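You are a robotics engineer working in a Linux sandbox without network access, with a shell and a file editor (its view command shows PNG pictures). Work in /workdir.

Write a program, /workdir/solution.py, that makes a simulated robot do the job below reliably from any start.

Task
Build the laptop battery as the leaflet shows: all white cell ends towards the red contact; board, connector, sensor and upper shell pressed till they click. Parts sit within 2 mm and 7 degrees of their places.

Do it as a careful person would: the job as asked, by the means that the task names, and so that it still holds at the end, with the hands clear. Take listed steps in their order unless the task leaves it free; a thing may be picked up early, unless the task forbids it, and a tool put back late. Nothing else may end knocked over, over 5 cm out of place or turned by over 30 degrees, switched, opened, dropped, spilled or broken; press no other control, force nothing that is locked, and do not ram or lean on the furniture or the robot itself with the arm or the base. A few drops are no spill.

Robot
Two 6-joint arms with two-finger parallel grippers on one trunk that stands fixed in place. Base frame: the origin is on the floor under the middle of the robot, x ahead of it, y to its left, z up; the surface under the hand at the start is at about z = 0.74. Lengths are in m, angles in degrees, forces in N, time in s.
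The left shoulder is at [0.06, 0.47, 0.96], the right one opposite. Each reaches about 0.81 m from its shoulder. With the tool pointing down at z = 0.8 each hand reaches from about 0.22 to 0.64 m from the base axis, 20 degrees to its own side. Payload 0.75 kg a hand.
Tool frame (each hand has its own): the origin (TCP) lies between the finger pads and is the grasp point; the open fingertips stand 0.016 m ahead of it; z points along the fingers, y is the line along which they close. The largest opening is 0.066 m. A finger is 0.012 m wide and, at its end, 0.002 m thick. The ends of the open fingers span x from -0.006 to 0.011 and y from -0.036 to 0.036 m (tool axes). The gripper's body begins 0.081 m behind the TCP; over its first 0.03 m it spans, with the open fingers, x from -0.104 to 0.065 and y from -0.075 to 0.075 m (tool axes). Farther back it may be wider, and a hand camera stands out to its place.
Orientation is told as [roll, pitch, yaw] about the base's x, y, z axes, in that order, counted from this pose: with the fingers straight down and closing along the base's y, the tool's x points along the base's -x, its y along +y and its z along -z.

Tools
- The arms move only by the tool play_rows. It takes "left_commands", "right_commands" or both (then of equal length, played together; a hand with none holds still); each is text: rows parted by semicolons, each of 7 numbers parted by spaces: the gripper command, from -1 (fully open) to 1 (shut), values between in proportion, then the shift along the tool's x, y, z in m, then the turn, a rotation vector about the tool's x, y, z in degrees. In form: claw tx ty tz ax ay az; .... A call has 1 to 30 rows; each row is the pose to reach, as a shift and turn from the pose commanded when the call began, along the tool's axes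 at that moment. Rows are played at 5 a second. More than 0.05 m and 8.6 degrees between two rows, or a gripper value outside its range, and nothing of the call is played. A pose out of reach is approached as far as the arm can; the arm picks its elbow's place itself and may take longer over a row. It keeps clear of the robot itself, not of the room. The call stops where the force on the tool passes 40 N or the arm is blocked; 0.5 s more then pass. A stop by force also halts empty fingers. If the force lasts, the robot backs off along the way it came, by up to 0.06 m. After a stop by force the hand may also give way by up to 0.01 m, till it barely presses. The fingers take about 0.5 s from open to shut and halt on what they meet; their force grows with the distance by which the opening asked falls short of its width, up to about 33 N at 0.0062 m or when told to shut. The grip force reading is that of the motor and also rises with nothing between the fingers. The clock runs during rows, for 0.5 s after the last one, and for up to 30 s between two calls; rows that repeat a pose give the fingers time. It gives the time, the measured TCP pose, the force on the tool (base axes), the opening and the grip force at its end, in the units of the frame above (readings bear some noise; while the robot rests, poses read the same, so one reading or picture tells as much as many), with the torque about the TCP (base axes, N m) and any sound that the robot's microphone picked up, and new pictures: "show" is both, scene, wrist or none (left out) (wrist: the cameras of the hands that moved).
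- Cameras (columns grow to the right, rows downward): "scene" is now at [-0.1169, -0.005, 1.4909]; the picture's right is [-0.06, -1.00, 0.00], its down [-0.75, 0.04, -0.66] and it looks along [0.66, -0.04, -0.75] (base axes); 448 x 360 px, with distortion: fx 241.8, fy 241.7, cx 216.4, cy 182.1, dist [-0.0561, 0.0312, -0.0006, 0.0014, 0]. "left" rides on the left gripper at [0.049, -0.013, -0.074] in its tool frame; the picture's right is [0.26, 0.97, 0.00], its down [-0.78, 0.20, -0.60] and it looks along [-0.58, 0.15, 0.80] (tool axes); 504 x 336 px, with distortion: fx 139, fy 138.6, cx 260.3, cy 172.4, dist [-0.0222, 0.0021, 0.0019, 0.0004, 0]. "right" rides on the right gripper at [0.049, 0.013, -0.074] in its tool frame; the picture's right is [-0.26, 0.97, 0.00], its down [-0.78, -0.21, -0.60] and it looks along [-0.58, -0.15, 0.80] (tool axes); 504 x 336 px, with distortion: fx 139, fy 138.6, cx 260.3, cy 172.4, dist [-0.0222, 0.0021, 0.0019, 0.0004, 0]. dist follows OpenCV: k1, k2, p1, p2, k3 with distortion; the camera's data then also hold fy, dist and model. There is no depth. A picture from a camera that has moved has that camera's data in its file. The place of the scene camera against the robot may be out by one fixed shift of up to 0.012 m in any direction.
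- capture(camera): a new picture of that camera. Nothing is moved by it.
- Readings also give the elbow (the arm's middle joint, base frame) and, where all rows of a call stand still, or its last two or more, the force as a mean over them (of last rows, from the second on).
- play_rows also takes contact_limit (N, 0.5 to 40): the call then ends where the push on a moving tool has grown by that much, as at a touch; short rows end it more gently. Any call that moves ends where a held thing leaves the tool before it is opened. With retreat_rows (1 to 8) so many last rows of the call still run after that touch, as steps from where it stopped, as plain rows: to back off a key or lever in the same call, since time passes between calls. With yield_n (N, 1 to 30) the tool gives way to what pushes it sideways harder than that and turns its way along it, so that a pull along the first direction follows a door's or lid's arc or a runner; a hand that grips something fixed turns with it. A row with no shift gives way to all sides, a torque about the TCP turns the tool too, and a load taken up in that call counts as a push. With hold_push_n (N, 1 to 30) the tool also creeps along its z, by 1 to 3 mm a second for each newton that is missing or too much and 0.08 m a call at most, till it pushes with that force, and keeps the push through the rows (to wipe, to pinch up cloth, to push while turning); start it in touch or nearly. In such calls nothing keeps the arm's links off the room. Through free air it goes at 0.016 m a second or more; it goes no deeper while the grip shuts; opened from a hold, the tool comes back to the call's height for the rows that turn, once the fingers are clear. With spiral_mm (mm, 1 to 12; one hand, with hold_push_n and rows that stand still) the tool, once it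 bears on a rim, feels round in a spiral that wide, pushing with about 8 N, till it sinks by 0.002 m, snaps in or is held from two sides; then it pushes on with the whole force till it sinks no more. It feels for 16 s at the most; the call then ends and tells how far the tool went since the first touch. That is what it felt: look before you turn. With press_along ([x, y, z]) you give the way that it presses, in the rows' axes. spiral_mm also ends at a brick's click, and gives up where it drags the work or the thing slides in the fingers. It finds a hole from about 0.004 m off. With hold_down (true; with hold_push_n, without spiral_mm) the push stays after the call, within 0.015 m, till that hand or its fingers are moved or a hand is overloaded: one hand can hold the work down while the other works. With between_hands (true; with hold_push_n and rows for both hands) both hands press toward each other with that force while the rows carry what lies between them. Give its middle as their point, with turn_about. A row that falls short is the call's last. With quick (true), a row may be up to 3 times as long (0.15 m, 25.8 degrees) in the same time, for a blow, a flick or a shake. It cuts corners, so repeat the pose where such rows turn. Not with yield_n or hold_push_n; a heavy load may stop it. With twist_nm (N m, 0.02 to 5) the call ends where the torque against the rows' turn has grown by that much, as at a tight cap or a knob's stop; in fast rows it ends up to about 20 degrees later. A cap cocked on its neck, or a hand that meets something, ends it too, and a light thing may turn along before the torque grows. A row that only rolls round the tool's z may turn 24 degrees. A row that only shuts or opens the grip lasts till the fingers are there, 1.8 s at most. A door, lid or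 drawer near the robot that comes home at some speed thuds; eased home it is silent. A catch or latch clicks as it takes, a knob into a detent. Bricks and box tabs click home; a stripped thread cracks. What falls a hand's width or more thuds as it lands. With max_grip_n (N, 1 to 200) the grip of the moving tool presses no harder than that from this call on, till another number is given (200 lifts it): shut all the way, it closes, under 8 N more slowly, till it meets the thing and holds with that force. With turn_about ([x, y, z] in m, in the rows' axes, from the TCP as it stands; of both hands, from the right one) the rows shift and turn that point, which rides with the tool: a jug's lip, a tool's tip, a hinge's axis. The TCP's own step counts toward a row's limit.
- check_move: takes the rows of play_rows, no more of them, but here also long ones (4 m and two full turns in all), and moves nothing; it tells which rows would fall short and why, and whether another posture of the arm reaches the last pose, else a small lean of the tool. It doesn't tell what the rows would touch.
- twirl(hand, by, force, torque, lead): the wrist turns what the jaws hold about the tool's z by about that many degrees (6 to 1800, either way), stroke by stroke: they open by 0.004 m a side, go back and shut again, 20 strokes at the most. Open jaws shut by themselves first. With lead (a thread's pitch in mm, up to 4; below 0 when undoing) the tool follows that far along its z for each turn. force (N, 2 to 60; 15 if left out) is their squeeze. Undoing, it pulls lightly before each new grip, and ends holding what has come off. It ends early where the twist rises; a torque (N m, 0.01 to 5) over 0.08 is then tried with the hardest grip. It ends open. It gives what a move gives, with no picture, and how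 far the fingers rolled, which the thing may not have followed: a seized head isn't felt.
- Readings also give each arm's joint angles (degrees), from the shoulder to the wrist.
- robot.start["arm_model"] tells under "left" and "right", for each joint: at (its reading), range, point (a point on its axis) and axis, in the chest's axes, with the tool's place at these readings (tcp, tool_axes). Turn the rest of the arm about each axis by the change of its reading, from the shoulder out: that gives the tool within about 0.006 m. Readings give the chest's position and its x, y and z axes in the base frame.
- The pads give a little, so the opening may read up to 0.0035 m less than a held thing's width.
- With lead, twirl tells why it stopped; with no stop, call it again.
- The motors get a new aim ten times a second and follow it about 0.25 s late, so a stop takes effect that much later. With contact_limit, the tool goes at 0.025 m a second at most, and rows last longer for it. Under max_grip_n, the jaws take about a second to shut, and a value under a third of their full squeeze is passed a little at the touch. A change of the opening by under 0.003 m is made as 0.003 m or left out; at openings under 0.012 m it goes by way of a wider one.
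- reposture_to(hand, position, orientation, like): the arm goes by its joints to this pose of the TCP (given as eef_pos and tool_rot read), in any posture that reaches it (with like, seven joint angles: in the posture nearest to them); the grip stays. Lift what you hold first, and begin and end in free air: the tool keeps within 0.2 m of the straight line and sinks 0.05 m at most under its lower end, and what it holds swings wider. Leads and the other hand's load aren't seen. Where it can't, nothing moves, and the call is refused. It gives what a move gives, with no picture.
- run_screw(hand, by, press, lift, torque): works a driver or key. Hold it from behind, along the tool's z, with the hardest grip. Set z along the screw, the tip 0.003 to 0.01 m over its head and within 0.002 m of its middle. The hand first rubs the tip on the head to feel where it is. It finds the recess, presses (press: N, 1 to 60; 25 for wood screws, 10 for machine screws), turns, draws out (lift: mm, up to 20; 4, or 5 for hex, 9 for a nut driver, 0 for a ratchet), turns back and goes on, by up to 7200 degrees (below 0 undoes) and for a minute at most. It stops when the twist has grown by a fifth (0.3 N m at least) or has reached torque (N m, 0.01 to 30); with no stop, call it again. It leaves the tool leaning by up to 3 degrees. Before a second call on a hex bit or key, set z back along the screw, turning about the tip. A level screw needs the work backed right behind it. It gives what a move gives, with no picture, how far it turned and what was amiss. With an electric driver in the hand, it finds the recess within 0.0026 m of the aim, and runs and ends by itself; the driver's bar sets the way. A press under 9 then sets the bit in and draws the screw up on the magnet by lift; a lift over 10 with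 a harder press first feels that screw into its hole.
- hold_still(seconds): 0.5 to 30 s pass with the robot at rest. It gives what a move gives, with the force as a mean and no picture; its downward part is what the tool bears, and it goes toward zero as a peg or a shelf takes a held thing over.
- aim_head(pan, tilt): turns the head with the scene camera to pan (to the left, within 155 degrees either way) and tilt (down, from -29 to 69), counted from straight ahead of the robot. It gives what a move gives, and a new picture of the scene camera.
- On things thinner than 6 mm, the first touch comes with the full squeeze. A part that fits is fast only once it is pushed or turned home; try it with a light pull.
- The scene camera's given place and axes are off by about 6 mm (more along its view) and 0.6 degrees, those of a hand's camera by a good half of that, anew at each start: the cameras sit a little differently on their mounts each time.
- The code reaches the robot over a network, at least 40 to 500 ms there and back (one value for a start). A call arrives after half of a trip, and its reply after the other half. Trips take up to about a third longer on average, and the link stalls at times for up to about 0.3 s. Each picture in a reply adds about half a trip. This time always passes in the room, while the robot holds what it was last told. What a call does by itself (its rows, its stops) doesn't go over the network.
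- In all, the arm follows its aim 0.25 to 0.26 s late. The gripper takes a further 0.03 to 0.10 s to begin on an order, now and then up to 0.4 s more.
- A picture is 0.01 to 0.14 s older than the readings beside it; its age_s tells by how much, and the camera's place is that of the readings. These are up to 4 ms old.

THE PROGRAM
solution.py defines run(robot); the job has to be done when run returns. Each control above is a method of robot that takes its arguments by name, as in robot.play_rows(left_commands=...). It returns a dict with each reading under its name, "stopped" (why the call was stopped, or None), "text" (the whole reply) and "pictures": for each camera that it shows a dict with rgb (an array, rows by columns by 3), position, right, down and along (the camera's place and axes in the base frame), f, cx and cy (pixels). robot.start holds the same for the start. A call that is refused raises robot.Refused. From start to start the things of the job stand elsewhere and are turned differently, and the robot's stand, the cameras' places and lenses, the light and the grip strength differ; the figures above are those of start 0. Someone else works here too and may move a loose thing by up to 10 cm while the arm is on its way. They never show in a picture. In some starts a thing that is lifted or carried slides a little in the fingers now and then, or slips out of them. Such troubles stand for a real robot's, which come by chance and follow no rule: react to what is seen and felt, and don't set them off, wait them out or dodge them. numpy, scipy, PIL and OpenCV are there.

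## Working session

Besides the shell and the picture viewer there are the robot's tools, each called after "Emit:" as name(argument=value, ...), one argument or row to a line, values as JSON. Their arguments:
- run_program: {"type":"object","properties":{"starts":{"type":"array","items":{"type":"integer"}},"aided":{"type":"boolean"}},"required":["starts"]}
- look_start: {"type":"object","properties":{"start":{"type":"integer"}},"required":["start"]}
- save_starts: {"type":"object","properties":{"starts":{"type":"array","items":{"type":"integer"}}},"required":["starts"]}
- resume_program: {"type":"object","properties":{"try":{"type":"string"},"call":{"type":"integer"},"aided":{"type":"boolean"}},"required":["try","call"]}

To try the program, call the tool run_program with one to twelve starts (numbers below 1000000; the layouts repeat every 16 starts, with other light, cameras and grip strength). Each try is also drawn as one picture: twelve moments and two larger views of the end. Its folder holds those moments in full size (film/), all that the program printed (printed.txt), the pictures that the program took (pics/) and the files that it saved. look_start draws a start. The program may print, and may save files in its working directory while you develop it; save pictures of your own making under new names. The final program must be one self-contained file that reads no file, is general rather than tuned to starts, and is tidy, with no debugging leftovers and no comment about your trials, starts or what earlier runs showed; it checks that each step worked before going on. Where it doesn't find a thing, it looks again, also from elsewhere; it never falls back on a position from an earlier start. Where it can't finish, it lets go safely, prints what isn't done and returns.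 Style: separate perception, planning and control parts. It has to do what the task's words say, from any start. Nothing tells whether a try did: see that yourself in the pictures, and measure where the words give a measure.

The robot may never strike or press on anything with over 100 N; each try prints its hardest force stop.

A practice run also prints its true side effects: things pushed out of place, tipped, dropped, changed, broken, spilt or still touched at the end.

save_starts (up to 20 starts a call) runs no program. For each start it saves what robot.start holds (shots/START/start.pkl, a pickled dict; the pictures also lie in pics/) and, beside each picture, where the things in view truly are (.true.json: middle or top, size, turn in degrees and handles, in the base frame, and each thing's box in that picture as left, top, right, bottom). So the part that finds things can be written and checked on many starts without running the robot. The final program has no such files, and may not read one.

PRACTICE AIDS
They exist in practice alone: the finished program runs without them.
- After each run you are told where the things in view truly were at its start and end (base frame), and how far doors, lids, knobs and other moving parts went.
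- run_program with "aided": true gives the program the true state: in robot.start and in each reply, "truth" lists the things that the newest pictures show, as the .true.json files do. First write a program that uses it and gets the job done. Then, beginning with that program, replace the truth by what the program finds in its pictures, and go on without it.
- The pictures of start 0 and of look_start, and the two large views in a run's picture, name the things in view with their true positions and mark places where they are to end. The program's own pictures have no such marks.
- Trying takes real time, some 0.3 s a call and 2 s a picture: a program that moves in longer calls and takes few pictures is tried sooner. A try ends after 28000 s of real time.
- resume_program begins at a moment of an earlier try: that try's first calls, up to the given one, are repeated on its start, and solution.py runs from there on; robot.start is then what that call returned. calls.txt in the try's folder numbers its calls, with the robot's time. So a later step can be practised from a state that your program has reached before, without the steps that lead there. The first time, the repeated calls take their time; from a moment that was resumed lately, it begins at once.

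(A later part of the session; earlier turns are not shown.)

```bash
cd /workdir; cat src/j_job.py dev/trace.py src/d_find.py
```

```text
# ======================================================================================
# The job
# ======================================================================================

class Job:
    """Takes the steps of the leaflet in their order, each till its part is seen in place."""

    MOVES, SEARCHES, DEAR = 24, 4, 12.0

    def __init__(self, robot):
        self.rig = Rig(robot)
        self.bench, self.planner, self.hands = self.rig.bench, self.rig.planner, Fitter(self.rig)
        self.steps = [(kind, place) for kind in KINDS for place in kind.places]

    def done(self, place):
        return any(part.place is place for part in self.bench.parts)

    def loose(self, kind):
        return [part for part in self.bench.parts if part.kind is kind and part.place is None]

    def fill(self, kind, place):
        searches = pulls = presses = 0
        for _ in range(self.MOVES):
            trace_move(self)  #dev
            try:
                parts = self.loose(kind)
                held = [part for part in parts if part.holder]
                started = [part for part in parts if not part.holder and self.hands.is_started(part, place)]
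                if not parts:
                    searches += 1
                    if searches > self.SEARCHES:
                        return
                    self.rig.search(kind, searches > 1)
                elif started and presses < 3:
                    presses += 1
                    self.hands.press_home(started[0], place)
                else:
                    near = [part for part in parts if np.abs(self.bench.offset(part, place)).max() < 40]
                    plans = [(*self.planner.holds(part, place), part) for part in held or near or parts]
                    cost, series, part = min(plans, key=lambda plan: plan[0])
                    note("plan", kind.name, "%.1f" % cost, series and [(g.arm.side, g.in_air) for g in series], part.pose[:3, 3])  #dev
                    if not held and (series is None or cost > self.DEAR and pulls < 2 and kind is not CELL):
                        pulls += 1
                        self.hands.pull_nearer(part)
                    else:
                        self.advance(part, place, series)
            except Trouble as trouble:
                note("TROUBLE", trouble)  #dev
                self.recover()
            if self.done(place):
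                return

    def advance(self, part, place, series):
        if not part.holder:
            self.hands.pick(part, series[0])
        elif series is None:
            self.hands.set_down(part)
        elif len(series) == 1:
            self.hands.put_in(part, place)
        elif series[1].in_air:
            self.hands.hand_over(part, *series[:2])
        else:
            self.hands.set_down(part, series[1])

    def recover(self):
        """After trouble: notice what has been dropped, and get the hands clear of things."""
        for arm in self.rig.arms:
            for part in [part for part in self.bench.parts if part.holder is arm]:
                if arm.gap < 0.45 * part.width:
                    self.bench.lose(part)
            try:
                if any(part.holder is arm for part in self.bench.parts):
                    arm.move(shift(0, 0, 20) @ arm.tool, 5, free=False)
                elif distance(arm.tool, self.rig.parked(arm))[0] > 40:
                    arm.grip(min(arm.gap + 8, OPEN) if arm.gap > 1 and arm.opening == 0 else arm.opening)
                    arm.move(drawn_back(arm.tool, 40), 8, free=False)
            except Trouble:
                pass

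    def work(self):
        self.rig.get_ready()
        for kind, place in self.steps:
            trace_step(self, kind, place)  #dev
            self.fill(kind, place)
            if not self.done(place):
                note("GAVE UP", kind.name); self.clear_away(); continue  #dev
                raise Trouble("the %s could not be fitted" % kind.name)

    def clear_away(self):
        """Set down what is still held, and take the hands away."""
        for _ in range(3):
            try:
                for part in [part for part in self.bench.parts if part.holder]:
                    self.hands.set_down(part)
                for arm in self.rig.arms:
                    self.rig.park(arm)
                return
            except Trouble:
                self.recover()


def run(robot):
    job = Job(robot)
    trace_start(job)  #dev
    try:
        job.work()
    except Trouble as trouble:
        print("Stopped: %s." % trouble)
    job.clear_away()
    left = [kind.name for kind, place in job.steps if not job.done(place)]
    print("Not done: %s." % ", ".join(left) if left else "The battery is built.")
    trace_end()  #dev
import pickle, time, os
np.set_printoptions(suppress=True,linewidth=220,precision=2)
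TR=dict(calls=[],fits=[],t0=time.time(),ims=[],n=0,verbose=True)
def trace_call(arm,free):
    TR['calls'].append((arm.side,arm.chain.inverse(arm.command),arm.q.copy(),arm.way.copy(),free,arm.reply['t'],np.r_[arm.reply[arm.side+'_wrist_force'],arm.reply[arm.side+'_wrist_torque']],arm.gap,arm.opening))
    TR['t']=arm.reply['t']
    txt=[l for l in arm.reply['text'].split('\n') if any(k in l for k in('sound','click','thud','crack','heard'))]
    if txt: note('SOUND',txt)
    if arm.reply['stopped']: note('STOPPED',str(arm.reply['stopped'])[:160].replace('\n',' '))
    if truth_of(arm.reply): TR['truth']=truth_of(arm.reply)
def fmt(a):
    if hasattr(a,'_fields'): return ' '.join('%s %.1f'%x for x in zip(a._fields,a))
    if isinstance(a,np.ndarray): return '['+' '.join('%.1f'%x for x in a.ravel())+']'
    if isinstance(a,list) and a and isinstance(a[0],tuple): return ' '.join('('+','.join(str(x) if not isinstance(x,(float,np.floating)) else '%g'%round(float(x),2) for x in t)+')' for t in a)
    return str(a)
def note(*a):
    with open('log.txt','a') as f: print('[%d %.0f]'%(TR['robot']._n,TR.get('t',0)),*map(fmt,a),file=f)
def trace_start(job):
    TR['robot']=job.rig.robot; TR['job']=job
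    if 'dev_start' in globals(): dev_start(job)
def state_of(job):
    B=job.bench
    return dict(n=TR['robot']._n,shell=B.shell,play=B.play,clutter=B.clutter.__dict__,
        parts=[dict(p.__dict__,kind=KINDS.index(p.kind),holder=None,place=None if p.place is None else [q is p.place for q in p.kind.places].index(True)) for p in B.parts],
        arms=[dict(cal=(a.calibration.x,a.calibration.P,a.calibration.q),lag=(a.lag.x,a.lag.P),mount=a.mount,gain=a.gain,way=a.way,opening=a.opening,command=a.command) for a in job.rig.arms])
def trace_step(job,kind,place):
    k=[p is place for _,p in job.steps].index(True); note('=== STEP',k,kind.name,'cpu %.0f'%time.process_time())
    os.makedirs('st',exist_ok=True); pickle.dump(state_of(job),open('st/%d.pkl'%k,'wb'))
def picture_of(view,bodies,others=(),label='',size=330,focus=None):
    o=Outline(view,bodies,others,400)
    px=o.locate(o.edges(bodies))[0] if len(o.edge) else np.array([[0,0],[view.width,view.height]])
    lo,hi=px.min(0)-10,px.max(0)+10
    if focus is not None: lo,hi=focus[:2],focus[2:]
    c,h=(np.add(lo,hi))/2,max(np.subtract(hi,lo).max()/2,35); z=size/(2*h)
    M=np.array([[-z,0,size/2+z*c[0]],[0,-z,size/2+z*c[1]]])
    im=cv2.warpAffine(view.rgb.clip(0,255).astype(np.uint8)[:,:,::-1],M,(size,size),flags=cv2.INTER_CUBIC)
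    im=((im/255.)**.7*255).astype(np.uint8)
    for u,v in px@M[:,:2].T+M[:,2]:
        if 0<=u<size-1 and 0<=v<size-1: im[int(v+.5),int(u+.5)]=(255,0,255)
    cv2.putText(im,label,(3,13),0,.42,(0,255,255),1)
    return im
def keep_image(im):
    os.makedirs('fit',exist_ok=True); cv2.imwrite('fit/%03d.jpg'%TR['n'],im,[cv2.IMWRITE_JPEG_QUALITY,92]); TR['n']+=1
def trace_fit(tag,fit,*more):
    if not TR['verbose']: return
    view,place,others=fit.sights[-1]
    note(' fit',TR['n'],tag,'agr %.2f len %d'%(fit.agreement,fit.length),fit.x[:6],*more)
    keep_image(picture_of(view,place(fit.x),others,'%d %s %.2f'%(TR['n'],tag,fit.agreement)))
def trace_end():
    pickle.dump(TR['calls'],open('calls.pkl','wb')); note('real %.0f cpu %.0f'%(time.time()-TR['t0'],time.process_time()))
def truth_of(o):
    t=o.get('truth',[]); return t['things'] if isinstance(t,dict) else t
def truth_pose(t):
    T=shift(np.array(t['centre'])*1000); n=t['name']
    if 'contact' in n: return T@turn(Z,t['yaw'])
    if n in('control board','connector','heat sensor'): return T@turn(Z,t['yaw']+270)@turn(Y,t['tilt'])
    return T@turn(Z,t['yaw']+90)@turn(X,0)
LIMIT,STEP_LIMIT=1700,330
class Enough(BaseException): pass
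def trace_view(view): view.n=TR['robot']._n; view.truth=truth_of(view.arm.reply); view.side=view.arm.side; view.gain=view.arm.gain
def trace_move(job):
    if TR.get('t',0)>LIMIT or TR.get('t',0)-TR['t_step']>STEP_LIMIT: note('OUT OF TIME'); trace_end(); raise Enough
_step=trace_step
def trace_step(job,kind,place): TR['t_step']=TR.get('t',0); _step(job,kind,place)
_run=run
def run(robot):
    try: _run(robot)
    except Enough: print('out of time')
TR['cases']=[]
def true_frame(B):
    y=min((-90,-40,10,60,110,160),key=lambda y:abs(y-B.shell[1,3])); x=min((448,498),key=lambda x:abs(x-B.shell[0,3]))
    return B.shell@shift(-x,-y,-740)
def trace_case(B,part,views,spread,bodies,tag,T,seen):
    start=bodies(np.zeros(len(spread)),UPRIGHT)[0][1]; v=views[-1]; F=true_frame(B); true=None
    ts=[t for t in v.truth if t['name']==part.kind.name]
    if ts:
        t=min(ts,key=lambda t:np.linalg.norm(apply(F,np.array(t['centre'])*1000)-start[:3,3])); c=apply(F,np.array(t['centre'])*1000)
        true=dict(t,at=c); d=T[:3,3]-c
        note('   truth',tag,'err',d,'tool',d@v.tool[:3,:3],'start off %.1f'%np.linalg.norm(start[:3,3]-c),'tilt',t['tilt'],'' if seen else 'UNSEEN')
    TR['cases'].append(dict(fit=TR['n']-1,tag=tag,kind=KINDS.index(part.kind),start=start,T=T,seen=seen,spread=np.array(spread),true=true,F=F,shell=B.shell,twins=part.twins,
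        in_hand=part.in_hand,holder_gap=part.holder.gap if part.holder else None,others=[(KINDS.index(p.kind),p.pose) for p in B.parts if p is not part],
        views=[dict(n=w.n,side=w.side,pose=w.pose,tool=w.tool,gap=w.gap,gain=w.gain,q=w.q) for w in views]))
    if true and tag=='lying' and np.linalg.norm(start[:3,3]-c)<12 and (not seen or np.linalg.norm(d)>4.5):
        note('   REPAIRED'); return shift(c-start[:3,3])@start,True
    return T,seen
_end=trace_end
def trace_end(): pickle.dump(TR['cases'],open('cases.pkl','wb')); _end()
# ======================================================================================
# Perception: what is known of the things on the table
# ======================================================================================

class Part:
    """One part: loose, held by an arm, or seated in the lower shell."""

    def __init__(self, kind, T):
        self.kind, self.lying = kind, T
        self.holder = self.in_hand = self.width = None
        self.place, self.clicked, self.confirmed, self.failed = None, False, False, []
        self.twins, self.evidence = kind.twins, np.zeros(len(kind.twins))

    @property
    def pose(self):
        return self.holder.tool @ self.in_hand if self.holder else self.lying

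    def at_rest(self):
        """Its pose, kept out of the table; contacts and the upper shell never lie askew."""
        kind, T = self.kind, self.lying
        if kind in (*CONTACTS, LID):
            up = T[:3, np.abs(T[2, :3]).argmax()]
            T = about(shift(T[:3, 3]), to_vector(swing(up * np.sign(up[2]), Z))) @ T
        low = T[2, 3] - (kind.half[0] if kind is CELL else kind.half[np.abs(T[2, :3]).argmax()])
        return shift(max(TABLE_Z - low, 0) * Z) @ T

    def reframe(self, spin):
        """Give the part other axes, as one of its symmetries allows."""
        self.lying = self.lying @ spin
        if self.holder:
            self.in_hand = self.in_hand @ spin

    def grasped(self, arm, width):
        """The shutting fingers bring the part in line with themselves."""
        T = inv(arm.tool) @ self.lying
        axes = T[:3, :3]
        if self.kind is CELL:
            across = unit(Y - axes[:, 1] * axes[1, 1])
        else:
            across = axes[:, np.abs(axes[1]).argmax()]
        T = about(shift(T[:3, 3]), to_vector(swing(across * np.sign(across[1]), Y))) @ T
        T[1, 3] = 0
        self.holder, self.in_hand, self.width, self.confirmed = arm, T, width, True

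    def released(self):
        self.lying, self.holder = self.pose, None


def calibrate_camera(arm, views):
    """Find how the camera truly sits on the hand, from the fingers in its pictures."""
    def sight(view):
        return view, lambda x: fingers(view.pose @ inv(arm.mount @ from_vector(x)), view.gap), ()

    fit = Fit([sight(view) for view in views], [3, 3, 9, 0.35, 0.35, 0.35]).search().search((1.6, 0.8), 300).refine()
    trace_fit("mount " + arm.side, fit)  #dev
    arm.mount = arm.mount @ from_vector(fit.x)


class Bench:
    """The lower shell in its nest, which all positions are told against, the parts and the rest."""

    def __init__(self):
        self.shell, self.play, self.clutter = None, np.zeros(3), None
        self.parts, self.decoys, self.last_seen = [], [], {}

    def seat(self, place):
        return self.shell @ place

    def nest(self, play):
        return self.shell @ from_vector([play[0], play[1], 0, 0, 0, play[2]])

    def solids(self, but=None):
        return [(SHELL_SOLID, self.shell)] + [(part.kind.solid, part.lying) for part in self.parts
                                              if part is not but and not part.holder]

    def around(self, view, but=None):
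        """The bodies that may hide something in a hand's picture, or lie behind it."""
        return view.hand + [(part.kind.shape, part.pose) for part in self.parts if part is not but]

    def remote(self, kind, points):
        """How unlikely it is for a part to be at some points: far from the shell or from where it was."""
        def beyond(spot, radius):
            return (np.linalg.norm((points - spot)[..., :2], axis=-1) - radius).clip(0) / 200

        lost = [beyond(spot, 120).clip(max=0.3) for spot in self.last_seen.get(kind, [])]
        return beyond(self.shell[:3, 3], 370) + (np.min(lost, 0) if lost else 0)

    def take_stock(self, views, kinds, fallen):
        """Find the parts that are missing in the list; things that were mistaken for one count less."""
        survey = Survey(views, [(SHELL_SOLID, self.shell)] + [(part.kind.shape, part.pose) for part in self.parts])
        for kind in kinds:
            known = [part.pose for part in self.parts if part.kind is kind]
            missing = len(kind.places) - len(known)
            if missing:
                found = [(score - 0.25 * sum(k is kind and distance(T, D)[0] < 15 for k, D in self.decoys), T)
                         for score, T in survey.find(kind, missing + 5, kind.rests + kind.falls * fallen,
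                                                     functools.partial(self.remote, kind))
                         if all(distance(T, K)[0] > 12 for K in known)]
                found.sort(key=lambda one: -one[0])
                note("found", kind.name, [(round(s, 2), *T[:2, 3].round()) for s, T in found])  #dev
                for score, T in found[:missing]:
                    if score > 0.1:
                        self.parts.append(Part(kind, T))
                        self.parts[-1].confirmed = not fallen
        self.clutter = self.clutter or survey.clutter(self.solids())

    def register(self, view, wide=False):
        """Correct an arm's calibration by the shell and its nest in one of its pictures."""
        arm = view.arm
        tool, doubt = arm.place(view).tool, arm.calibration.doubt()

        def place(x):
            back = about(tool, -doubt @ x[:6])
            return [(SHELL, back @ self.shell), (NEST, back @ self.nest(self.play + x[6:]))]

        fit = Fit([(view, place, self.around(view))], [1] * 6 + [0.3, 0.3, 0.1], reach=330.0 if wide else 240.0)
        if wide:
            fit.search((6.0, 3.0, 1.6), 4000)
        fit.search((1.6, 0.8), 300).refine()
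        trace_fit("shell " + arm.side, fit)  #dev
        if fit.agreement < 0.2 or fit.length < 300:
            return False
        found = np.linalg.solve(doubt, to_vector(inv(from_vector(-doubt @ fit.x[:6]))))
        floor = np.linalg.inv(doubt) * 0.05
        covariance = np.linalg.inv(np.eye(6) + np.linalg.inv(4 * fit.covariance[:6, :6] + floor @ floor.T))
        arm.calibration.learn(found, covariance)
        self.play = (self.play + fit.x[6:]).clip(-1.5, 1.5)
        arm.place(view)
        return True

    def follow(self, part, views, spread, bodies, tag):
        """Fit bodies(x, twin), of which the first is the part, and weigh which way round it is.
        Gives the part's pose, and whether the last picture bears it out."""
        def fitted(twin, x=None):
            sights = [(view, lambda x: bodies(x, twin), self.around(view, part) + [(SHELL, self.shell)])
                      for view in views]
            fit = Fit(sights, spread, x)
            (fit.search(swarm=600) if x is None else fit).refine()
            body, *beside = bodies(fit.x, twin)
            evidence, share = likeness(views[-1], body, beside + sights[-1][2], 0.7) or (0.0, 0.0)
            if part.kind is CONNECTOR:
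                evidence = pins_seen(views[-1], body[1], beside + sights[-1][2])
            return fit, body[1], evidence, share

        fits = [fitted(UPRIGHT)]
        fits += [fitted(twin, fits[0][0].x) for twin in part.twins[1:]]
        evidence = part.evidence + [evidence for _, _, evidence, _ in fits]
        order = np.argsort(-evidence, kind="stable")
        fit, T, _, share = fits[order[0]]
        trace_fit("%s %s" % (tag, part.kind.name), fit, "share %.2f" % share, evidence - evidence.max())  #dev
        seen = share > 0.2 or fit.agreement > 0.38
        T, seen = trace_case(self, part, views, spread, bodies, tag, T, seen)  #dev
        if seen or part.holder:
            order = order[evidence[order] > evidence.max() - 150]
            part.twins, part.evidence = inv(part.twins[order[0]]) @ part.twins[order], evidence[order]
        return T, seen

    def locate(self, part, views, spread):
        """Fit a part that lies free to pictures of it."""
        start = part.at_rest()
        if part.kind in (*CONTACTS, LID):
            spread = np.minimum(spread, (20, 20, 2.5, 1, 1, 20))

        def bodies(x, twin):
            return [(part.kind.shape, about(shift(start[:3, 3]), x) @ start @ twin)]

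        T, seen = self.follow(part, views, spread, bodies, "lying")
        if seen:
            part.lying = T
            part.lying = part.at_rest()
        return seen

    def locate_held(self, part, view, spread):
        """Fit the way in which a part sits in the fingers; the spread is told at their tips."""
        start = part.in_hand

        def bodies(x, twin):
            return [(part.kind.shape, view.tool @ about(TIP, x) @ start @ twin)]

        part.in_hand = inv(view.tool) @ self.follow(part, [view], spread, bodies, "held")[0]

    def locate_offered(self, part, views, spread):
        """Where the taking arm, by its own calibration, sees a part that the other hand holds."""
        start = part.lying

        def bodies(x, twin):
            T = about(shift(start[:3, 3]), x[:6]) @ start
            return [(part.kind.shape, T @ twin)] + fingers(T @ inv(about(TIP, x[6:]) @ part.in_hand), part.holder.gap + 1)

        part.lying = self.follow(part, views, np.r_[spread, 0.7, 0.3, 0.7, 2, 2, 1], bodies, "offered")[0]
        part.in_hand = part.in_hand @ min(part.kind.twins, key=lambda twin: distance(start @ twin, part.lying)[1])

    def lose(self, part):
        """Strike a part from the list: it is not where it was thought to be."""
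        if part.holder or part.confirmed:
            self.last_seen.setdefault(part.kind, []).insert(0, part.pose[:3, 3])
        self.decoys += [] if part.holder else [(part.kind, part.lying)]
        self.parts.remove(part)
        part.holder = None

    def offset(self, part, place):
        """How far the ends of a part are from where they belong: aside, along and up."""
        seat = self.seat(place)
        ends = np.outer((-1, 1), part.kind.half[1] * Y)
        offsets = [apply(inv(seat) @ part.pose @ spin, ends) - ends for spin in part.kind.alike[:2]]
        return min(offsets, key=np.linalg.norm)
```

```bash
cd /workdir; cat src/c_fit.py; cat src/d_detect.py | head -80
```

```text
# ======================================================================================
# Perception: pictures, and the fitting of shapes to their edges
# ======================================================================================

class View:
    """One picture with its lens and the believed pose of its camera."""

    BLUR = 0.6

    def __init__(self, picture, gain=1.0):
        self.lens = np.array([[picture["f"], 0, picture["cx"]],
                              [0, picture["fy"], picture["cy"]], [0, 0, 1]])
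        self.dist = np.array(picture["dist"], float)
        axes = np.array([picture["right"], picture["down"], picture["along"]], float).T
        self.told = pose(Rotation.from_matrix(axes).as_matrix(),
                         1000 * np.array(picture["position"]))
        self.pose = self.told.copy()
        self.rgb = np.asarray(picture["rgb"], np.float32) * np.float32(gain)
        self.height, self.width = self.rgb.shape[:2]
        self.arm = self.q = self.tool = self.gap = None

    def pixels(self, points):
        """Pixels of points that are given in the camera's frame."""
        depth = np.maximum(points[..., 2], 1.0)
        x, y = points[..., 0] / depth, points[..., 1] / depth
        k1, k2, p1, p2, k3 = self.dist
        r2 = np.minimum(x * x + y * y, 9.0)
        gain = 1 + r2 * (k1 + r2 * (k2 + r2 * k3))
        u = x * gain + 2 * p1 * x * y + p2 * (r2 + 2 * x * x)
        v = y * gain + p1 * (r2 + 2 * y * y) + 2 * p2 * x * y
        return np.stack([u, v], -1) * self.lens.diagonal()[:2] + self.lens[:2, 2]

    def project(self, points):
        return self.pixels(apply(inv(self.pose), points))

    def rays(self, pixels):
        """Directions, in the base frame, in which pixels look."""
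        flat = cv2.undistortPointsIter(np.array(pixels, float).reshape(-1, 1, 2), self.lens,
                                       self.dist, None, None, (3, 20, 1e-6)).reshape(-1, 2)
        return np.c_[flat, np.ones(len(flat))] @ self.pose[:3, :3].T

    def on_level(self, pixels, z):
        rays, eye = self.rays(pixels), self.pose[:3, 3]
        return eye + rays * ((z - eye[2]) / rays[:, 2:])

    def inside(self, pixels, margin=3):
        return ((pixels > margin) & (pixels < np.array([self.width, self.height]) - 1 - margin)).all(-1)

    @property
    def hand(self):
        """The fingers that stand in the picture."""
        return [] if self.tool is None else fingers(self.tool, self.gap)

    @functools.lru_cache(maxsize=8)
    def slopes(self, smooth):
        """The picture's gradient (rows, columns, direction, colour), a pixel weight that
        evens out strong and faint edges, and the local brightness."""
        soft = cv2.GaussianBlur(self.rgb, (0, 0), smooth)
        slope = np.stack(np.gradient(soft, axis=(1, 0)), 2)
        step = np.sqrt((slope ** 2).sum((2, 3))) * np.float32(2.5 * self.width_of_edge(smooth))
        step = cv2.GaussianBlur(cv2.dilate(step, np.ones((5, 5))), (0, 0), 1.5)
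        return slope, 1 / (step + 25), cv2.GaussianBlur(self.rgb.mean(2), (0, 0), 3)

    def width_of_edge(self, smooth):
        return np.sqrt(self.BLUR ** 2 + smooth ** 2 + 1 / 3)


def cast(bodies, eye, rays, shrink=0.0):
    """Depth and shaded colour of what rays meet among (shape, pose) pairs."""
    first = np.full(len(rays), np.inf)
    colour = np.tile(TABLE_TONE, (len(rays), 1))
    for shape, T in bodies:
        centre = T[:3, 3] - eye
        near = np.flatnonzero(centre @ centre - (rays @ centre) ** 2 / (rays ** 2).sum(1) < shape.radius ** 2)
        if len(near):
            t, tone, normal = shape.cast(-centre @ T[:3, :3], rays[near] @ T[:3, :3], shrink)
            hit = t < first[near]
            first[near[hit]] = t[hit]
            colour[near[hit]] = tone[hit] * (0.6 + 0.4 * np.maximum(normal[hit] @ T[2, :3], 0))[:, None]
    return first, colour


class Outline:
    """Points along the visible edges of some bodies, grouped into short pieces, each with
    the contrast that the bodies' colours let one expect."""

    STEP, PIECE = 1.0, 9

    def __init__(self, view, bodies, others=(), reach=260.0):
        self.view = view
        self.eyes = [apply(inv(T), view.pose[:3, 3]) for _, T in bodies]
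        edges = self.edges(bodies)
        probe = view.pixels(edges[:, :1] + np.linspace(0, 1, 9)[:, None] * np.diff(edges, axis=1))
        pace = np.linalg.norm(np.diff(probe, axis=1), axis=2).clip(1e-3, 150)
        run = np.c_[np.zeros(len(pace)), pace.cumsum(1)]
        count = np.ceil(run[:, -1] / self.STEP).astype(int)
        self.edge = np.repeat(np.arange(len(edges)), count)
        self.along = np.concatenate([np.interp((np.arange(n) + 0.5) / n * r[-1], r, np.linspace(0, 1, 9))
                                     for n, r in zip(count, run)])
        self.part = 1.0 / count[self.edge]
        self.length = run[self.edge, -1] * self.part
        self.piece = self.edge * 1000 + np.concatenate([np.arange(n) * max(1, round(n / self.PIECE)) // n
                                                        for n in count])
        points = self.points(edges)
        self.keep((points[:, 2] > 12) & view.inside(view.pixels(points), 4)
                  & (np.linalg.norm(points, axis=1) < reach))
        eye, scene = view.pose[:3, 3], list(bodies) + list(others)
        rays = apply(view.pose, self.points(edges)) - eye
        self.keep(cast(scene, eye, rays, 0.03)[0] > 1)
        if not len(self.edge):
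            self.expected = np.zeros((0, 3))
            return
        pixels, normals = self.locate(edges)
        first, count = np.unique(self.piece, return_index=True, return_counts=True)[1:]
        middle = first + count // 2
        ahead, behind = (cast(scene, eye, view.rays(pixels[middle] + side * normals[middle]))[1]
                         for side in (0.15, -0.15))
        self.expected = 2 * (ahead - behind) / (ahead + behind).mean(1, keepdims=True)

    def keep(self, chosen):
        self.edge, self.along = self.edge[chosen], self.along[chosen]
        self.part, self.length = self.part[chosen], self.length[chosen]
        self.piece = np.unique(self.piece[chosen], return_inverse=True)[1]

    def edges(self, bodies):
        camera = inv(self.view.pose)
        return np.concatenate([apply(camera @ T, shape.outline(eye))
                               for (shape, T), eye in zip(bodies, self.eyes)])

    def points(self, edges, ahead=0.0):
        t = (self.along + ahead * self.part)[:, None]
        return edges[self.edge, 0] * (1 - t) + edges[self.edge, 1] * t

    def locate(self, edges):
        pixels = self.view.pixels(self.points(edges))
        run = self.view.pixels(self.points(edges, 0.1)) - pixels
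        normals = run[:, ::-1] * [1, -1]
        return pixels, normals / (np.linalg.norm(normals, axis=1, keepdims=True) + 1e-12)

    def scores(self, points, normals, chosen, smooth):
        """From -1 to 1, for each of a stack of placings of the chosen points: how well the
        picture shows the expected contrasts there. Hue counts for more than shade."""
        view = self.view
        slope, weight, _ = view.slopes(smooth)
        wanted = 3 * self.expected - 2 * self.expected.mean(1, keepdims=True)
        wanted = (wanted / (np.linalg.norm(wanted, axis=1, keepdims=True) + 1))[self.piece[chosen]].astype(np.float32)
        at = view.pixels(points).astype(np.float32)
        total = 0.0
        for k in (0, 1):
            seen = cv2.remap(slope[:, :, k] * weight[..., None], at, None, cv2.INTER_LINEAR)
            total += seen.reshape(len(at), -1) @ (wanted * normals[:, k:k + 1]).ravel()
        return total * 2.5 * view.width_of_edge(smooth) / (np.linalg.norm(wanted, axis=1).sum() + 1e-6)

    def agreement(self, bodies, smooth=0.6):
        if len(self.edge) < 10:
            return 0.0
        edges = self.edges(bodies)
        return float(self.scores(self.points(edges)[None], self.locate(edges)[1], slice(None), smooth)[0])

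    def linearise(self, place, x, spread):
        """Some of the points, their normals, and how they move for each parameter's spread."""
        size = np.linalg.norm(self.expected, axis=1)[self.piece]
        chosen = np.flatnonzero(size >= min(0.3, np.median(size)))
        chosen = chosen[::1 + len(chosen) // 400]
        edges = self.edges(place(x))
        points, normals = self.points(edges)[chosen], self.locate(edges)[1][chosen]
        moves = np.stack([self.points(self.edges(place(x + 0.01 * e)))[chosen] - points for e in np.diag(spread)])
        across = ((self.view.pixels(points + moves) - self.view.pixels(points)) * normals).sum(2)
        return chosen, points, normals, 100 * moves, 100 * across

    def equations(self, place, x, smooth):
        """Normal equations for a step of the parameters x of place(x). The picture's gradient
        is explained by blurred edges whose contrasts are solved for along with the step."""
        view, size = self.view, len(x)
        slope, weight, level = view.slopes(smooth)
        pixels, normals = self.locate(self.edges(place(x)))
        moves = np.stack([((view.pixels(self.points(self.edges(place(x + 0.01 * e)))) - pixels) * normals).sum(1)
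                          for e in np.eye(size)], 1) * 100
        width = view.width_of_edge(smooth)
        radius = int(np.ceil(2.4 * width))
        grid = np.array([g for g in itertools.product(range(-radius, radius + 1), repeat=2)
                         if np.hypot(*g) <= radius + 0.5])
        near = np.rint(pixels).astype(int)[:, None] + grid
        offset = near - pixels[:, None]
        bell = np.exp(-(offset ** 2).sum(2) / (2 * width ** 2)) / (2 * np.pi * width ** 2)
        bell *= self.length[:, None] * view.inside(near, 0)
        flank = bell * (offset * normals[:, None]).sum(2) / width ** 2
        cells, row = np.unique(near[..., 1].clip(0, view.height - 1) * view.width
                               + near[..., 0].clip(0, view.width - 1), return_inverse=True)
        row = (2 * row.reshape(bell.shape)[..., None] + [0, 1]).ravel()
        starts = np.arange(len(pixels) + 1) * 2 * len(grid)

        def spread(values):
            return sparse.csc_matrix(((values[..., None] * normals[:, None]).ravel(), row, starts),
                                     (2 * len(cells), len(pixels)))

        member = sparse.csr_matrix((np.ones(len(pixels)), self.piece, np.arange(len(pixels) + 1)))
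        drawn, moved = (spread(bell) @ member).tocsr(), spread(flank)
        seen = slope.reshape(-1, 2, 3)[cells].reshape(-1, 3)
        even = np.repeat(weight.ravel()[cells], 2) * 3.3
        centre = near[:, len(grid) // 2]
        bright = member.T @ level[centre[:, 1].clip(0, view.height - 1),
                                  centre[:, 0].clip(0, view.width - 1)] / np.bincount(self.piece)
        likely = self.expected * bright[:, None]
        firm = 1 / (0.6 * np.linalg.norm(likely, axis=1) + 0.15 * bright + 3) ** 2
        trust = even
        for _ in range(2):
            weighted = sparse.diags(trust) @ drawn
            solver = splu((weighted.T @ weighted + sparse.diags(firm)).tocsc())
            contrast = solver.solve(weighted.T @ (seen * trust[:, None]) + firm[:, None] * likely)
            left = seen - drawn @ contrast
            used, misfit = trust, (left ** 2).sum(1) * even ** 2
            trust = even / np.sqrt(1 + np.repeat(misfit[::2] + misfit[1::2], 2) * width ** 2 / 0.2)
        H, g = np.zeros((size, size)), np.zeros(size)
        for k in range(3):
            J = (moved @ (contrast[self.piece, k:k + 1] * moves)) * used[:, None]
            cross = weighted.T @ J
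            H += J.T @ J - cross.T @ solver.solve(cross)
            g += J.T @ (left[:, k] * used)
        return H, g


class Fit:
    """Fits parameters, which are expected within `spread` of zero, to pictures. A sight is a
    view, a function from the parameters to (shape, pose) pairs, and bodies that may hide them."""

    def __init__(self, sights, spread, x=None, reach=260.0):
        self.sights, self.spread, self.reach = sights, np.asarray(spread, float), reach
        self.x = np.zeros(len(spread)) if x is None else np.array(x, float)
        self.information = np.zeros((len(spread), len(spread)))
        self.agreement = self.length = 0.0

    def outlines(self):
        found = [(Outline(view, place(self.x), others, self.reach), place) for view, place, others in self.sights]
        return [(outline, place) for outline, place in found if len(outline.edge) >= 10]

    def search(self, scales=(3.0, 1.6, 0.8), swarm=1500):
        """Move to the best agreement that a swarm finds as it is narrowed scale by scale."""
        parts = [(outline, *outline.linearise(place, self.x, self.spread)) for outline, place in self.outlines()]
        if not parts:
            return self
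        chance, size = np.random.default_rng(len(parts[0][2])), len(self.x)
        across = np.concatenate([part[-1] for part in parts], 1)
        steps = np.r_[np.zeros((1, size)), chance.normal(size=(swarm, size))]
        for scale in np.repeat(scales, 3):
            score = np.mean([outline.scores(points + np.tensordot(steps, moves, 1), normals, chosen, scale)
                             for outline, chosen, points, normals, moves, _ in parts], 0)
            best = steps[np.argsort(0.002 * ((steps + self.x / self.spread) ** 2).sum(1) - score)[:20]]
            tight = 4 * np.eye(size) + across @ across.T * size / (across.shape[1] * scale ** 2)
            noise = chance.normal(size=(300, size)) @ np.linalg.inv(np.linalg.cholesky(tight))
            steps = np.r_[best, np.repeat(best, 15, 0) + noise]
        self.x = self.x + best[0] * self.spread
        return self

    def refine(self, smoothing=(1.0, 0.6)):
        prior = np.diag(self.spread ** -2.0)
        for smooth in smoothing:
            outlines = self.outlines()
            for _ in range(5 if outlines else 0):
                H, g = map(sum, zip(*(outline.equations(place, self.x, smooth) for outline, place in outlines)))
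                step = np.linalg.solve(H + prior, g - prior @ self.x)
                self.x, self.information = self.x + 1.2 * step, H
                if step @ H @ step < 1.0:
                    break
        self.length = sum(len(outline.edge) for outline, _ in outlines)
        self.agreement = sum(len(outline.edge) * outline.agreement(place(self.x))
                             for outline, place in outlines) / max(self.length, 1)
        return self

    @property
    def covariance(self):
        return np.linalg.inv(self.information + np.diag(self.spread ** -2.0))
# ======================================================================================
# Perception: finding things anywhere on the table
# ======================================================================================

def level(xs, ys, z):
    return np.stack(np.broadcast_arrays(xs[:, None], ys, z), -1)


def sample(view, image, points):
    """What an image that goes with the view holds at a grid of points; zero outside it."""
    points = apply(inv(view.pose), points)
    pixels = np.where(points[..., 2:] > 0.3 * np.abs(points).max(-1, keepdims=True), view.pixels(points), -9)
    return cv2.remap(image, pixels.astype(np.float32), None, cv2.INTER_LINEAR)


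def tones(rgb):
    """Two colour ratios and, with less weight, the brightness."""
    logs = np.log(np.asarray(rgb, np.float32) + 12)
    return np.stack([logs[..., 0] - logs[..., 1], logs[..., 2] - logs[..., 1], 0.8 * logs.mean(-1)], -1)


def nearness(seen, colour):
    """From 0 to 1: how near tones are to a colour, told against the colour of the table."""
    own = tones(colour)
    width = 0.4 * np.linalg.norm(own - tones(TABLE_TONE))
    return np.exp(-((seen - own) ** 2).sum(-1) / (2 * width ** 2)).astype(np.float32)


def table_gain(view, shell):
    """The factors that give the table round the shell its usual colour."""
    colours = sample(view, view.rgb, apply(shell, level(np.arange(-170, 170, 5.0), np.arange(-420, 280, 5.0), 0.0)))
    colours = colours[colours.mean(-1) > 70]
    return TABLE_TONE / np.median(colours, 0) if len(colours) > 300 else np.ones(3)


def likeness(view, body, others=(), slack=0.0):
    """How much a body, shifted by up to `slack` mm, brings the expected tones nearer to the
    picture: as a sum over pixels and as a share. None where too little of it shows."""
    shape, T = body
    corners = apply(inv(view.pose) @ T, np.concatenate(shape.corners))
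    pixels = view.pixels(corners)
    if corners[:, 2].min() < 20 or view.inside(pixels).mean() < 0.5:
        return None
    step = np.ptp(pixels, axis=0).max() // 90 + 1
    pad = int(round(slack * view.lens[0, 0] / corners[:, 2].mean() / step))
    low = np.floor(pixels.min(0) - 4 * step)
    size = np.ceil((pixels.max(0) - low) / step + 4).astype(int)
    grid = low + step * (np.stack(np.meshgrid(*map(np.arange, 2 * size)), -1) / 2 - 0.25)
    rays, eye, fine = view.rays(grid), view.pose[:3, 3], grid.shape[:2]
    (depth, colour), (behind, backdrop) = cast([body], eye, rays), cast(others, eye, rays)
    shown = (depth < behind) & view.inside(grid, 0).ravel()
    if shown.sum() < max(24, 0.3 * np.isfinite(depth).sum()):
        return None
    window = cv2.warpAffine(cv2.GaussianBlur(view.rgb, (0, 0), 0.4 * step) if step > 1 else view.rgb,
                            np.c_[step * np.eye(2), low - step * pad], tuple(size + 2 * pad),
                            flags=cv2.WARP_INVERSE_MAP | cv2.INTER_LINEAR, borderMode=cv2.BORDER_REPLICATE)

    def coarse(values):
        values = cv2.GaussianBlur(np.float32(values).reshape(*fine, -1), (0, 0), 1.5)
        return cv2.resize(values, tuple(size), interpolation=cv2.INTER_AREA)

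    near = cv2.dilate(coarse(shown), np.ones((7, 7))) > 0.2
    bare = near & (coarse(np.isfinite(depth) | np.isfinite(behind)) < 0.05)
    if bare.any():
        backdrop[np.isinf(behind)] = np.median(window[pad:pad + size[1], pad:pad + size[0]][bare], 0)
    with_it, without = (tones(coarse(c))[near] for c in (np.where(shown[:, None], colour, backdrop), backdrop))
    seen = np.lib.stride_tricks.sliding_window_view(tones(window), near.shape + (3,))[:, :, 0]
    seen = seen[:, :, near].reshape(-1, *with_it.shape)
    misfit, plain = (((seen - expected) ** 2).sum((1, 2)) for expected in (with_it, without))
    best = (plain - misfit).argmax()
    return (plain[best] - misfit[best]) * step ** 2, 1 - misfit[best] / plain[best]


def pins_seen(view, T, others):
    """How much a picture speaks for a connector's pins being on the side that its pose says:
    their stripes are looked for on both sides."""
    eye, along, total = view.pose[:3, 3], np.arange(-14, 14.1, 0.5), 0.0
    for side in 1, -1:
        points = apply(T, level(np.array([-1.0, 0, 1]), along, side * CONNECTOR.half[2]))
        facing = side * T[:3, 2] @ unit(eye - points[1].mean(0))
```

```bash
cd /workdir; sed -n 80,240p src/d_detect.py; cat dev/lib.py dev/cases.py
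```

```text
        facing = side * T[:3, 2] @ unit(eye - points[1].mean(0))
        pixels = view.project(points[1])
        shown = view.inside(pixels) & (cast(others, eye, points[1] - eye)[0] > 1)
        period = PIN_PITCH * np.linalg.norm(np.diff(pixels, axis=0), axis=1).mean() / 0.5
        if facing > 0.3 and shown.sum() > 24 and period > 3.2:
            colours = np.log(sample(view, view.rgb, points).mean(0)[shown] + 12)
            warmth = colours[:, 0] - colours[:, 2]
            warmth -= np.polyval(np.polyfit(along[shown], warmth, 2), along[shown])
            swing_seen = 2 * abs(warmth @ np.exp(2j * np.pi * along[shown] / PIN_PITCH)) / shown.sum()
            share = swing_seen / (0.3 * np.exp(-16 / period ** 2))
            note("  pins side %d facing %.2f shown %d period %.1f swing %.3f share %.2f" % (side, facing, shown.sum(), period, swing_seen, share))  #dev
            total += side * np.clip(3 * share - 1, -1, 1) * facing * shown.mean() * period
    return total


def find_shell(view):
    """The pose of the lower shell by its looks from above, and how well they match."""
    step, eye = 3.0, view.pose[:3, 3]
    xs, ys = np.arange(180, 820, step), np.arange(-620, 620, step)
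    plan = sample(view, view.rgb, level(xs, ys, TABLE_Z + 5))
    patch = level(np.arange(-49, 50, 1.0), np.arange(-139, 140, 1.0), TABLE_Z + 5)
    best = -1.0, None
    for yaw in (0, -6, 6, 180):
        rays = (patch + 450 * X - eye).reshape(-1, 3)
        T = shift(450, 0, TABLE_Z) @ turn(Z, yaw)
        looks = cast([(SHELL, T), (NEST, T)], eye, rays)[1].reshape(patch.shape).astype(np.float32)
        looks = cv2.resize(cv2.GaussianBlur(looks, (0, 0), 3), None, fx=1 / step, fy=1 / step, interpolation=cv2.INTER_AREA)
        _, score, _, (column, row) = cv2.minMaxLoc(cv2.matchTemplate(plan, looks, cv2.TM_CCOEFF_NORMED))
        if score > best[0]:
            best = score, shift(xs[row] + 48, ys[column] + 138, TABLE_Z) @ turn(Z, yaw)
    return best


class Survey:
    """Wide pictures of the table from many places, taken together."""

    STEP = 2.5
    XS, YS = np.arange(200, 800, STEP), np.arange(-600, 600, STEP)

    def __init__(self, views, known):
        self.views, self.known = views, known
        self.open = [self.open_pixels(view, view.hand + known) for view in views]
        self.tones = [tones(view.rgb) for view in views]
        self.on_rest = cv2.blur(np.float32(self.plan(PINK, level(self.XS, self.YS, TABLE_Z + 6)) > 0.25), (17, 17))

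    @staticmethod
    def open_pixels(view, bodies):
        """1 where a picture shows none of the bodies."""
        grid = np.stack(np.meshgrid(np.arange(1, view.width, 3), np.arange(1, view.height, 3)), -1)
        free = np.isinf(cast(bodies, view.pose[:3, 3], view.rays(grid))[0]).reshape(grid.shape[:2])
        return cv2.resize(cv2.erode(np.float32(free), np.ones((3, 3))), (view.width, view.height))

    def sharpness(self, view, points):
        """Pixels for each square mm of table at these points."""
        rays = points - view.pose[:3, 3]
        return view.lens[0, 0] ** 2 * np.abs(rays[..., 2]) / np.linalg.norm(rays, axis=-1) ** 3

    def plan(self, colour, points):
        """How much the pictures together show a colour at a grid of points."""
        total, weight = 0.0, 0.01
        for view, seen, free in zip(self.views, self.tones, self.open):
            trust = np.minimum(self.sharpness(view, points), 0.15) * sample(view, free, points)
            total, weight = total + trust * sample(view, nearness(seen, colour), points), weight + trust
        return np.float32(total / weight)

    def marks(self, kind, count, remote):
        """The likeliest places of a kind's mark, as poses, and how much each is on a rest."""
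        colour, _, height, width, length = kind.mark
        points, half = level(self.XS, self.YS, TABLE_Z + height), np.array([width, length]) / 2
        plan, yaws, scores = self.plan(colour, points), np.arange(0, 180, 6), []
        span = np.arange(-int(half[1] / self.STEP) - 8, int(half[1] / self.STEP) + 9) * self.STEP
        for yaw in yaws:
            local = apply(turn(Z, -yaw), level(span, span, 0.0))[..., :2]

            def mean(centre, size):
                box = np.clip(0.5 - (np.abs(local - centre) - size).max(-1) / self.STEP, 0, 1)
                return cv2.filter2D(plan, -1, np.float32(box / box.sum()))

            flanks = [mean(side * (half + 7) * axis, np.where(axis, 3, half)) for axis in np.eye(2) for side in (-1, 1)]
            scores.append(mean(0, half) - 0.5 * np.max(flanks, 0) - 0.6 * np.mean(flanks, 0))
        best, yaw = np.max(scores, 0), yaws[np.argmax(scores, 0)]
        best *= np.exp(-3 * remote(points)) * (1 + 3 * self.on_rest * (kind in CONTACTS))
        for _ in range(count):
            cell = np.unravel_index(best.argmax(), best.shape)
            mark = shift(points[cell]) @ turn(Z, yaw[cell])
            yield mark, float(self.on_rest[cell])
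            best[(np.abs(apply(inv(mark), points)[..., :2]) < half * (1, 1.5) + (6, 0)).all(-1)] = -1

    def judge(self, kind, mark, rests, ground):
        """The share of the pictures' tones that a part at a mark explains at best, and its pose."""
        spot = mark[None, None, :3, 3]
        worth = [float((self.sharpness(view, spot) * sample(view, free, spot))[0, 0])
                 for view, free in zip(self.views, self.open)]
        views = [self.views[k] for k in np.argsort(worth)[::-1][:3] if worth[k] > 0]
        best = -1.0, mark
        for rest in rests:
            T = mark @ rest @ shift(np.negative(kind.mark[1]))
            T[2, 3] = TABLE_Z + ground + np.abs(T[2, :3]) @ kind.half
            shares = [likeness(view, (kind.shape, T), view.hand + self.known, 6) for view in views]
            shares = [share[1] for share in shares if share]
            if shares and np.median(shares) > best[0]:
                best = np.median(shares), T
        return best

    def find(self, kind, count, rests, remote):
        """Scores and poses of things that may be parts of a kind; remote(points) lowers the score."""
        for mark, on_rest in self.marks(kind, count, remote):
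            share, T = self.judge(kind, mark, rests, REST_HEIGHT * min(1, 2.5 * on_rest))
            yield share + 0.4 * on_rest * (kind in CONTACTS) - remote(mark[:3, 3]), T

    def clutter(self, parts):
        """What else is on the table. Space is free over bare table and where pictures look through
        it at bare table. That makes thin things too low, and wide ones that hide nothing too high."""
        plain = [(np.abs(seen - tones(TABLE_TONE)) < (0.09, 0.09, 0.2)).all(-1) * free
                 for seen, free in zip(self.tones, self.open)]
        bare = [np.maximum(image, (nearness(seen, PINK) > 0.3) * free)
                for image, seen, free in zip(plain, self.tones, self.open)]

        def share(images, height):
            points = level(Clutter.XS, Clutter.YS, TABLE_Z + height)
            shown, seen = (sum(map(sample, self.views, each, itertools.repeat(points))) for each in (images, self.open))
            return shown / (seen + 0.1)

        known = np.any([shape.clearance(apply(inv(T), level(Clutter.XS, Clutter.YS, T[2, 3]))) < 18
                        for shape, T in parts], 0)
        low = share(bare, 3) > 0.35
        standing, heights = ~low & ~known & (np.cumsum(low, 0) > 2), np.zeros(low.shape, np.float32)
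        flat = cv2.erode(np.uint8(standing & (np.cumsum(low[::-1], 0)[::-1] > 12)), np.ones((15, 15)))
        flat = cv2.dilate(flat, np.ones((25, 25))) > 0
        for height in range(15, 120, 15):
            standing &= cv2.erode(share(bare, height), np.ones((3, 3))) < 0.35
            heights[standing] = 1.5 * height + 10
            standing &= ~flat
        return Clutter(heights, known | (share(plain, 3) > 0.45))


class Clutter:
    """Maps of how high other things may stand on the table, and of how much of it is bare."""

    STEP = 6.0
    XS, YS = np.arange(200, 800, STEP), np.arange(-600, 600, STEP)

    def __init__(self, heights, bare):
        self.heights = cv2.dilate(heights, np.ones((5, 5)))
        for _ in range(8):
            self.heights = np.maximum(self.heights, cv2.dilate(self.heights, np.ones((3, 3))) - 3 * self.STEP)
        self.room = cv2.distanceTransform(np.uint8(bare), cv2.DIST_L2, 3) * self.STEP

    def at(self, image, points):
        cells = np.rint((points[..., :2] - (self.XS[0], self.YS[0])) / self.STEP).astype(int)
        return image[cells[..., 0].clip(0, len(self.XS) - 1), cells[..., 1].clip(0, len(self.YS) - 1)]

    def depth(self, points):
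        """How deep each set of points reaches into what may stand there."""
        heights = self.at(self.heights, points)
        return np.where(heights > 0, TABLE_Z + heights - points[..., 2], 0).max(-1).clip(0)
import glob,pickle,sys,time,os,json
sys.path.insert(0,'/workdir/dev')
for _f in sorted(glob.glob('/workdir/src/[a-z]_*.py')): exec(compile(open(_f).read(),_f,'exec'))
from mont import mont,bgr,zoom
np.set_printoptions(suppress=True,linewidth=200,precision=2)
if 'TABLE_TONE' not in globals(): TABLE_TONE=np.array([125.,132,138])
def overlay(view,bodies,others=(),crop=None,z=4,gamma=0.6,reach=400,col=(0,255,0)):
    o=Outline(view,bodies,others,reach)
    px=o.locate(o.edges(bodies))[0] if len(o.edge) else np.zeros((0,2))
    if crop is None:
        lo=np.maximum(px.min(0)-8,0).astype(int); hi=np.minimum(px.max(0)+8,[view.width,view.height]).astype(int); crop=(*lo,*hi)
    im=bgr({'rgb':view.rgb.clip(0,255).astype(np.uint8)},crop,z,False,gamma)
    for u,v in (px-crop[:2]+.5)*z:
        if 0<=u<im.shape[1] and 0<=v<im.shape[0]: im[int(v),int(u)]=col
    return im
def load(run): return pickle.load(open(glob.glob('/workdir/runs/%s/D.pkl'%run)[0],'rb'))
def pic(d): return d['o']['pictures'][d['side']]
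def trace_fit(*a): pass
def trace_call(*a): pass
def note(*a): pass
def survey(s):
    D=load('012_start%d'%s); views=[]
    for d in D['views']:
        v=View(d['pic']); v.pose,v.tool,v.gap,v.q,v.side=d['pose'],d['tool'],d['gap'],d['q'],d['side']; views.append(v)
    S=View(D['scene']); S.rgb*=table_gain(S,D['shell'])
    for vs in(views[:9],views[9:]):
        g=np.median([table_gain(v,D['shell']) for v in vs[:4]],0)
        for v in vs: v.rgb*=g
    return D,views,S
def truth_pose(t):
    T=shift(np.array(t['centre'])*1000); n=t['name']
    if 'contact' in n: return T@turn(Z,t['yaw'])
    if n in('control board','connector','heat sensor'): return T@turn(Z,t['yaw']+270)@turn(Y,t['tilt'])
    return T@turn(Z,t['yaw']+90)@turn(X,0)
def truth_parts(s):
    names={k.name:k for k in KINDS}; seen={}
    for f in sorted(glob.glob('/workdir/shots/%d/pics/*.true.json'%(s%16))):
        for t in json.load(open(f))['things']:
            if t['name'] in names: seen[tuple(t['centre'])]=(names[t['name']],truth_pose(t))
    return list(seen.values())

SHELL_AT=lambda s:np.array([448+50*(s%16 in(9,10,11)),[-40,60,-90,60,160,10,110,10,-40,-40,60,60,-40,-40,110,60][s%16],740.])
class FakeArm:
    def __init__(s,side):
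        s.side,s.sign=side,1 if side=='left' else -1; s.chain=Chain([60,470*s.sign,960]); s.calibration=Calibration(s.chain); s.opening=66
        s.q=s.calibration.posture(pointing([300,380*s.sign,1010],-30*s.sign))
    def solids(s): return []
    tool=property(lambda s:s.calibration.tool(s.q))
def describe(T):
    return 'lean %.0f'%np.degrees(np.arccos(-T[2,2]))
def load_state(run,k):
    S=pickle.load(open(glob.glob('/workdir/runs/%s*/st/%d.pkl'%(run,k))[0],'rb')); B=Bench(); B.shell,B.play=S['shell'],S['play']
    B.clutter=Clutter.__new__(Clutter); B.clutter.__dict__.update(S['clutter'])
    for d in S['parts']:
        p=Part(KINDS[d['kind']],d['lying']); p.__dict__.update(d,kind=p.kind); p.place=None if d['place'] is None else p.kind.places[d['place']]; B.parts.append(p)
    arms=[FakeArm('left'),FakeArm('right')]
    for a,d in zip(arms,S['arms']): a.calibration.x,a.calibration.P,a.calibration.q=d['cal']
    return B,arms,Planner(B,arms)
def trace_case(B,part,views,spread,bodies,tag,T,seen): return T,seen
from lib import *
def cases(run):
    out=[]
    for f in sorted(glob.glob('/workdir/runs/%s*/cases.pkl'%run)):
        for c in pickle.load(open(f,'rb')): c['dir']=os.path.dirname(f); c['name']=c['dir'].split('/')[-1][:3]+'_'+c['dir'].split('start')[-1]+':%d'%c['fit']; out.append(c)
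    return out
@functools.lru_cache(None)
def pics_of(d,side):
    fs=sorted(glob.glob('%s/pics/*_%s.json'%(d,side)),key=lambda f:int(os.path.basename(f).split('_')[0])); js=[json.load(open(f)) for f in fs]
    return fs,js,np.array([j['position'] for j in js])*1000
def view_of(c,w):
    fs,js,P=pics_of(c['dir'],w['side']); s=1 if w['side']=='left' else -1
    T=Chain([60,470*s,960]).forward(w['q']); p=apply(T,[49,-13*s,-74])
    n=np.array([int(os.path.basename(f).split('_')[0]) for f in fs])
    d=np.linalg.norm(P-p,axis=1); k=np.argmin(d+0.02*abs(n-w['n']*1.08)) if 'told' not in w else np.argmin(np.linalg.norm(P-w['told'],axis=1)+1e-4*abs(n-w['n']))
    j=dict(js[k]); j['rgb']=cv2.imread(fs[k][:-5]+'.png')[:,:,::-1]
    v=View(j,w['gain']); v.pose,v.tool,v.gap,v.q=w['pose'],w['tool'],w['gap'],w['q']; v.off=apply(inv(T),P[k]); v.file=fs[k]; v.side=w['side']; return v
def crop(v,T,kind,size=420,hmax=65,gamma=.6,flip=-1):
    px=v.project(apply(T,np.concatenate(kind.shape.corners)))
    lo,hi=px.min(0).clip(0),px.max(0).clip(max=(503,335)); m=(lo+hi)/2; h=min(max(hi-lo)/2+6,hmax)
    z=size/2/h*flip; M=np.array([[z,0,size/2-z*m[0]],[0,z,size/2-z*m[1]]])
    im=cv2.warpAffine(v.rgb.clip(0,255).astype(np.uint8)[:,:,::-1],M,(size,size),flags=cv2.INTER_CUBIC)
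    return ((im/255.)**gamma*255).astype(np.uint8),M
def draw(im,M,v,bodies,others=(),col=(255,0,255)):
    o=Outline(v,bodies,others,400)
    if len(o.edge):
        for u,w in o.locate(o.edges(bodies))[0]@M[:,:2].T+M[:,2]:
            if 0<=u<im.shape[1]-1 and 0<=w<im.shape[0]-1: im[int(w+.5),int(u+.5)]=col
    return im
```

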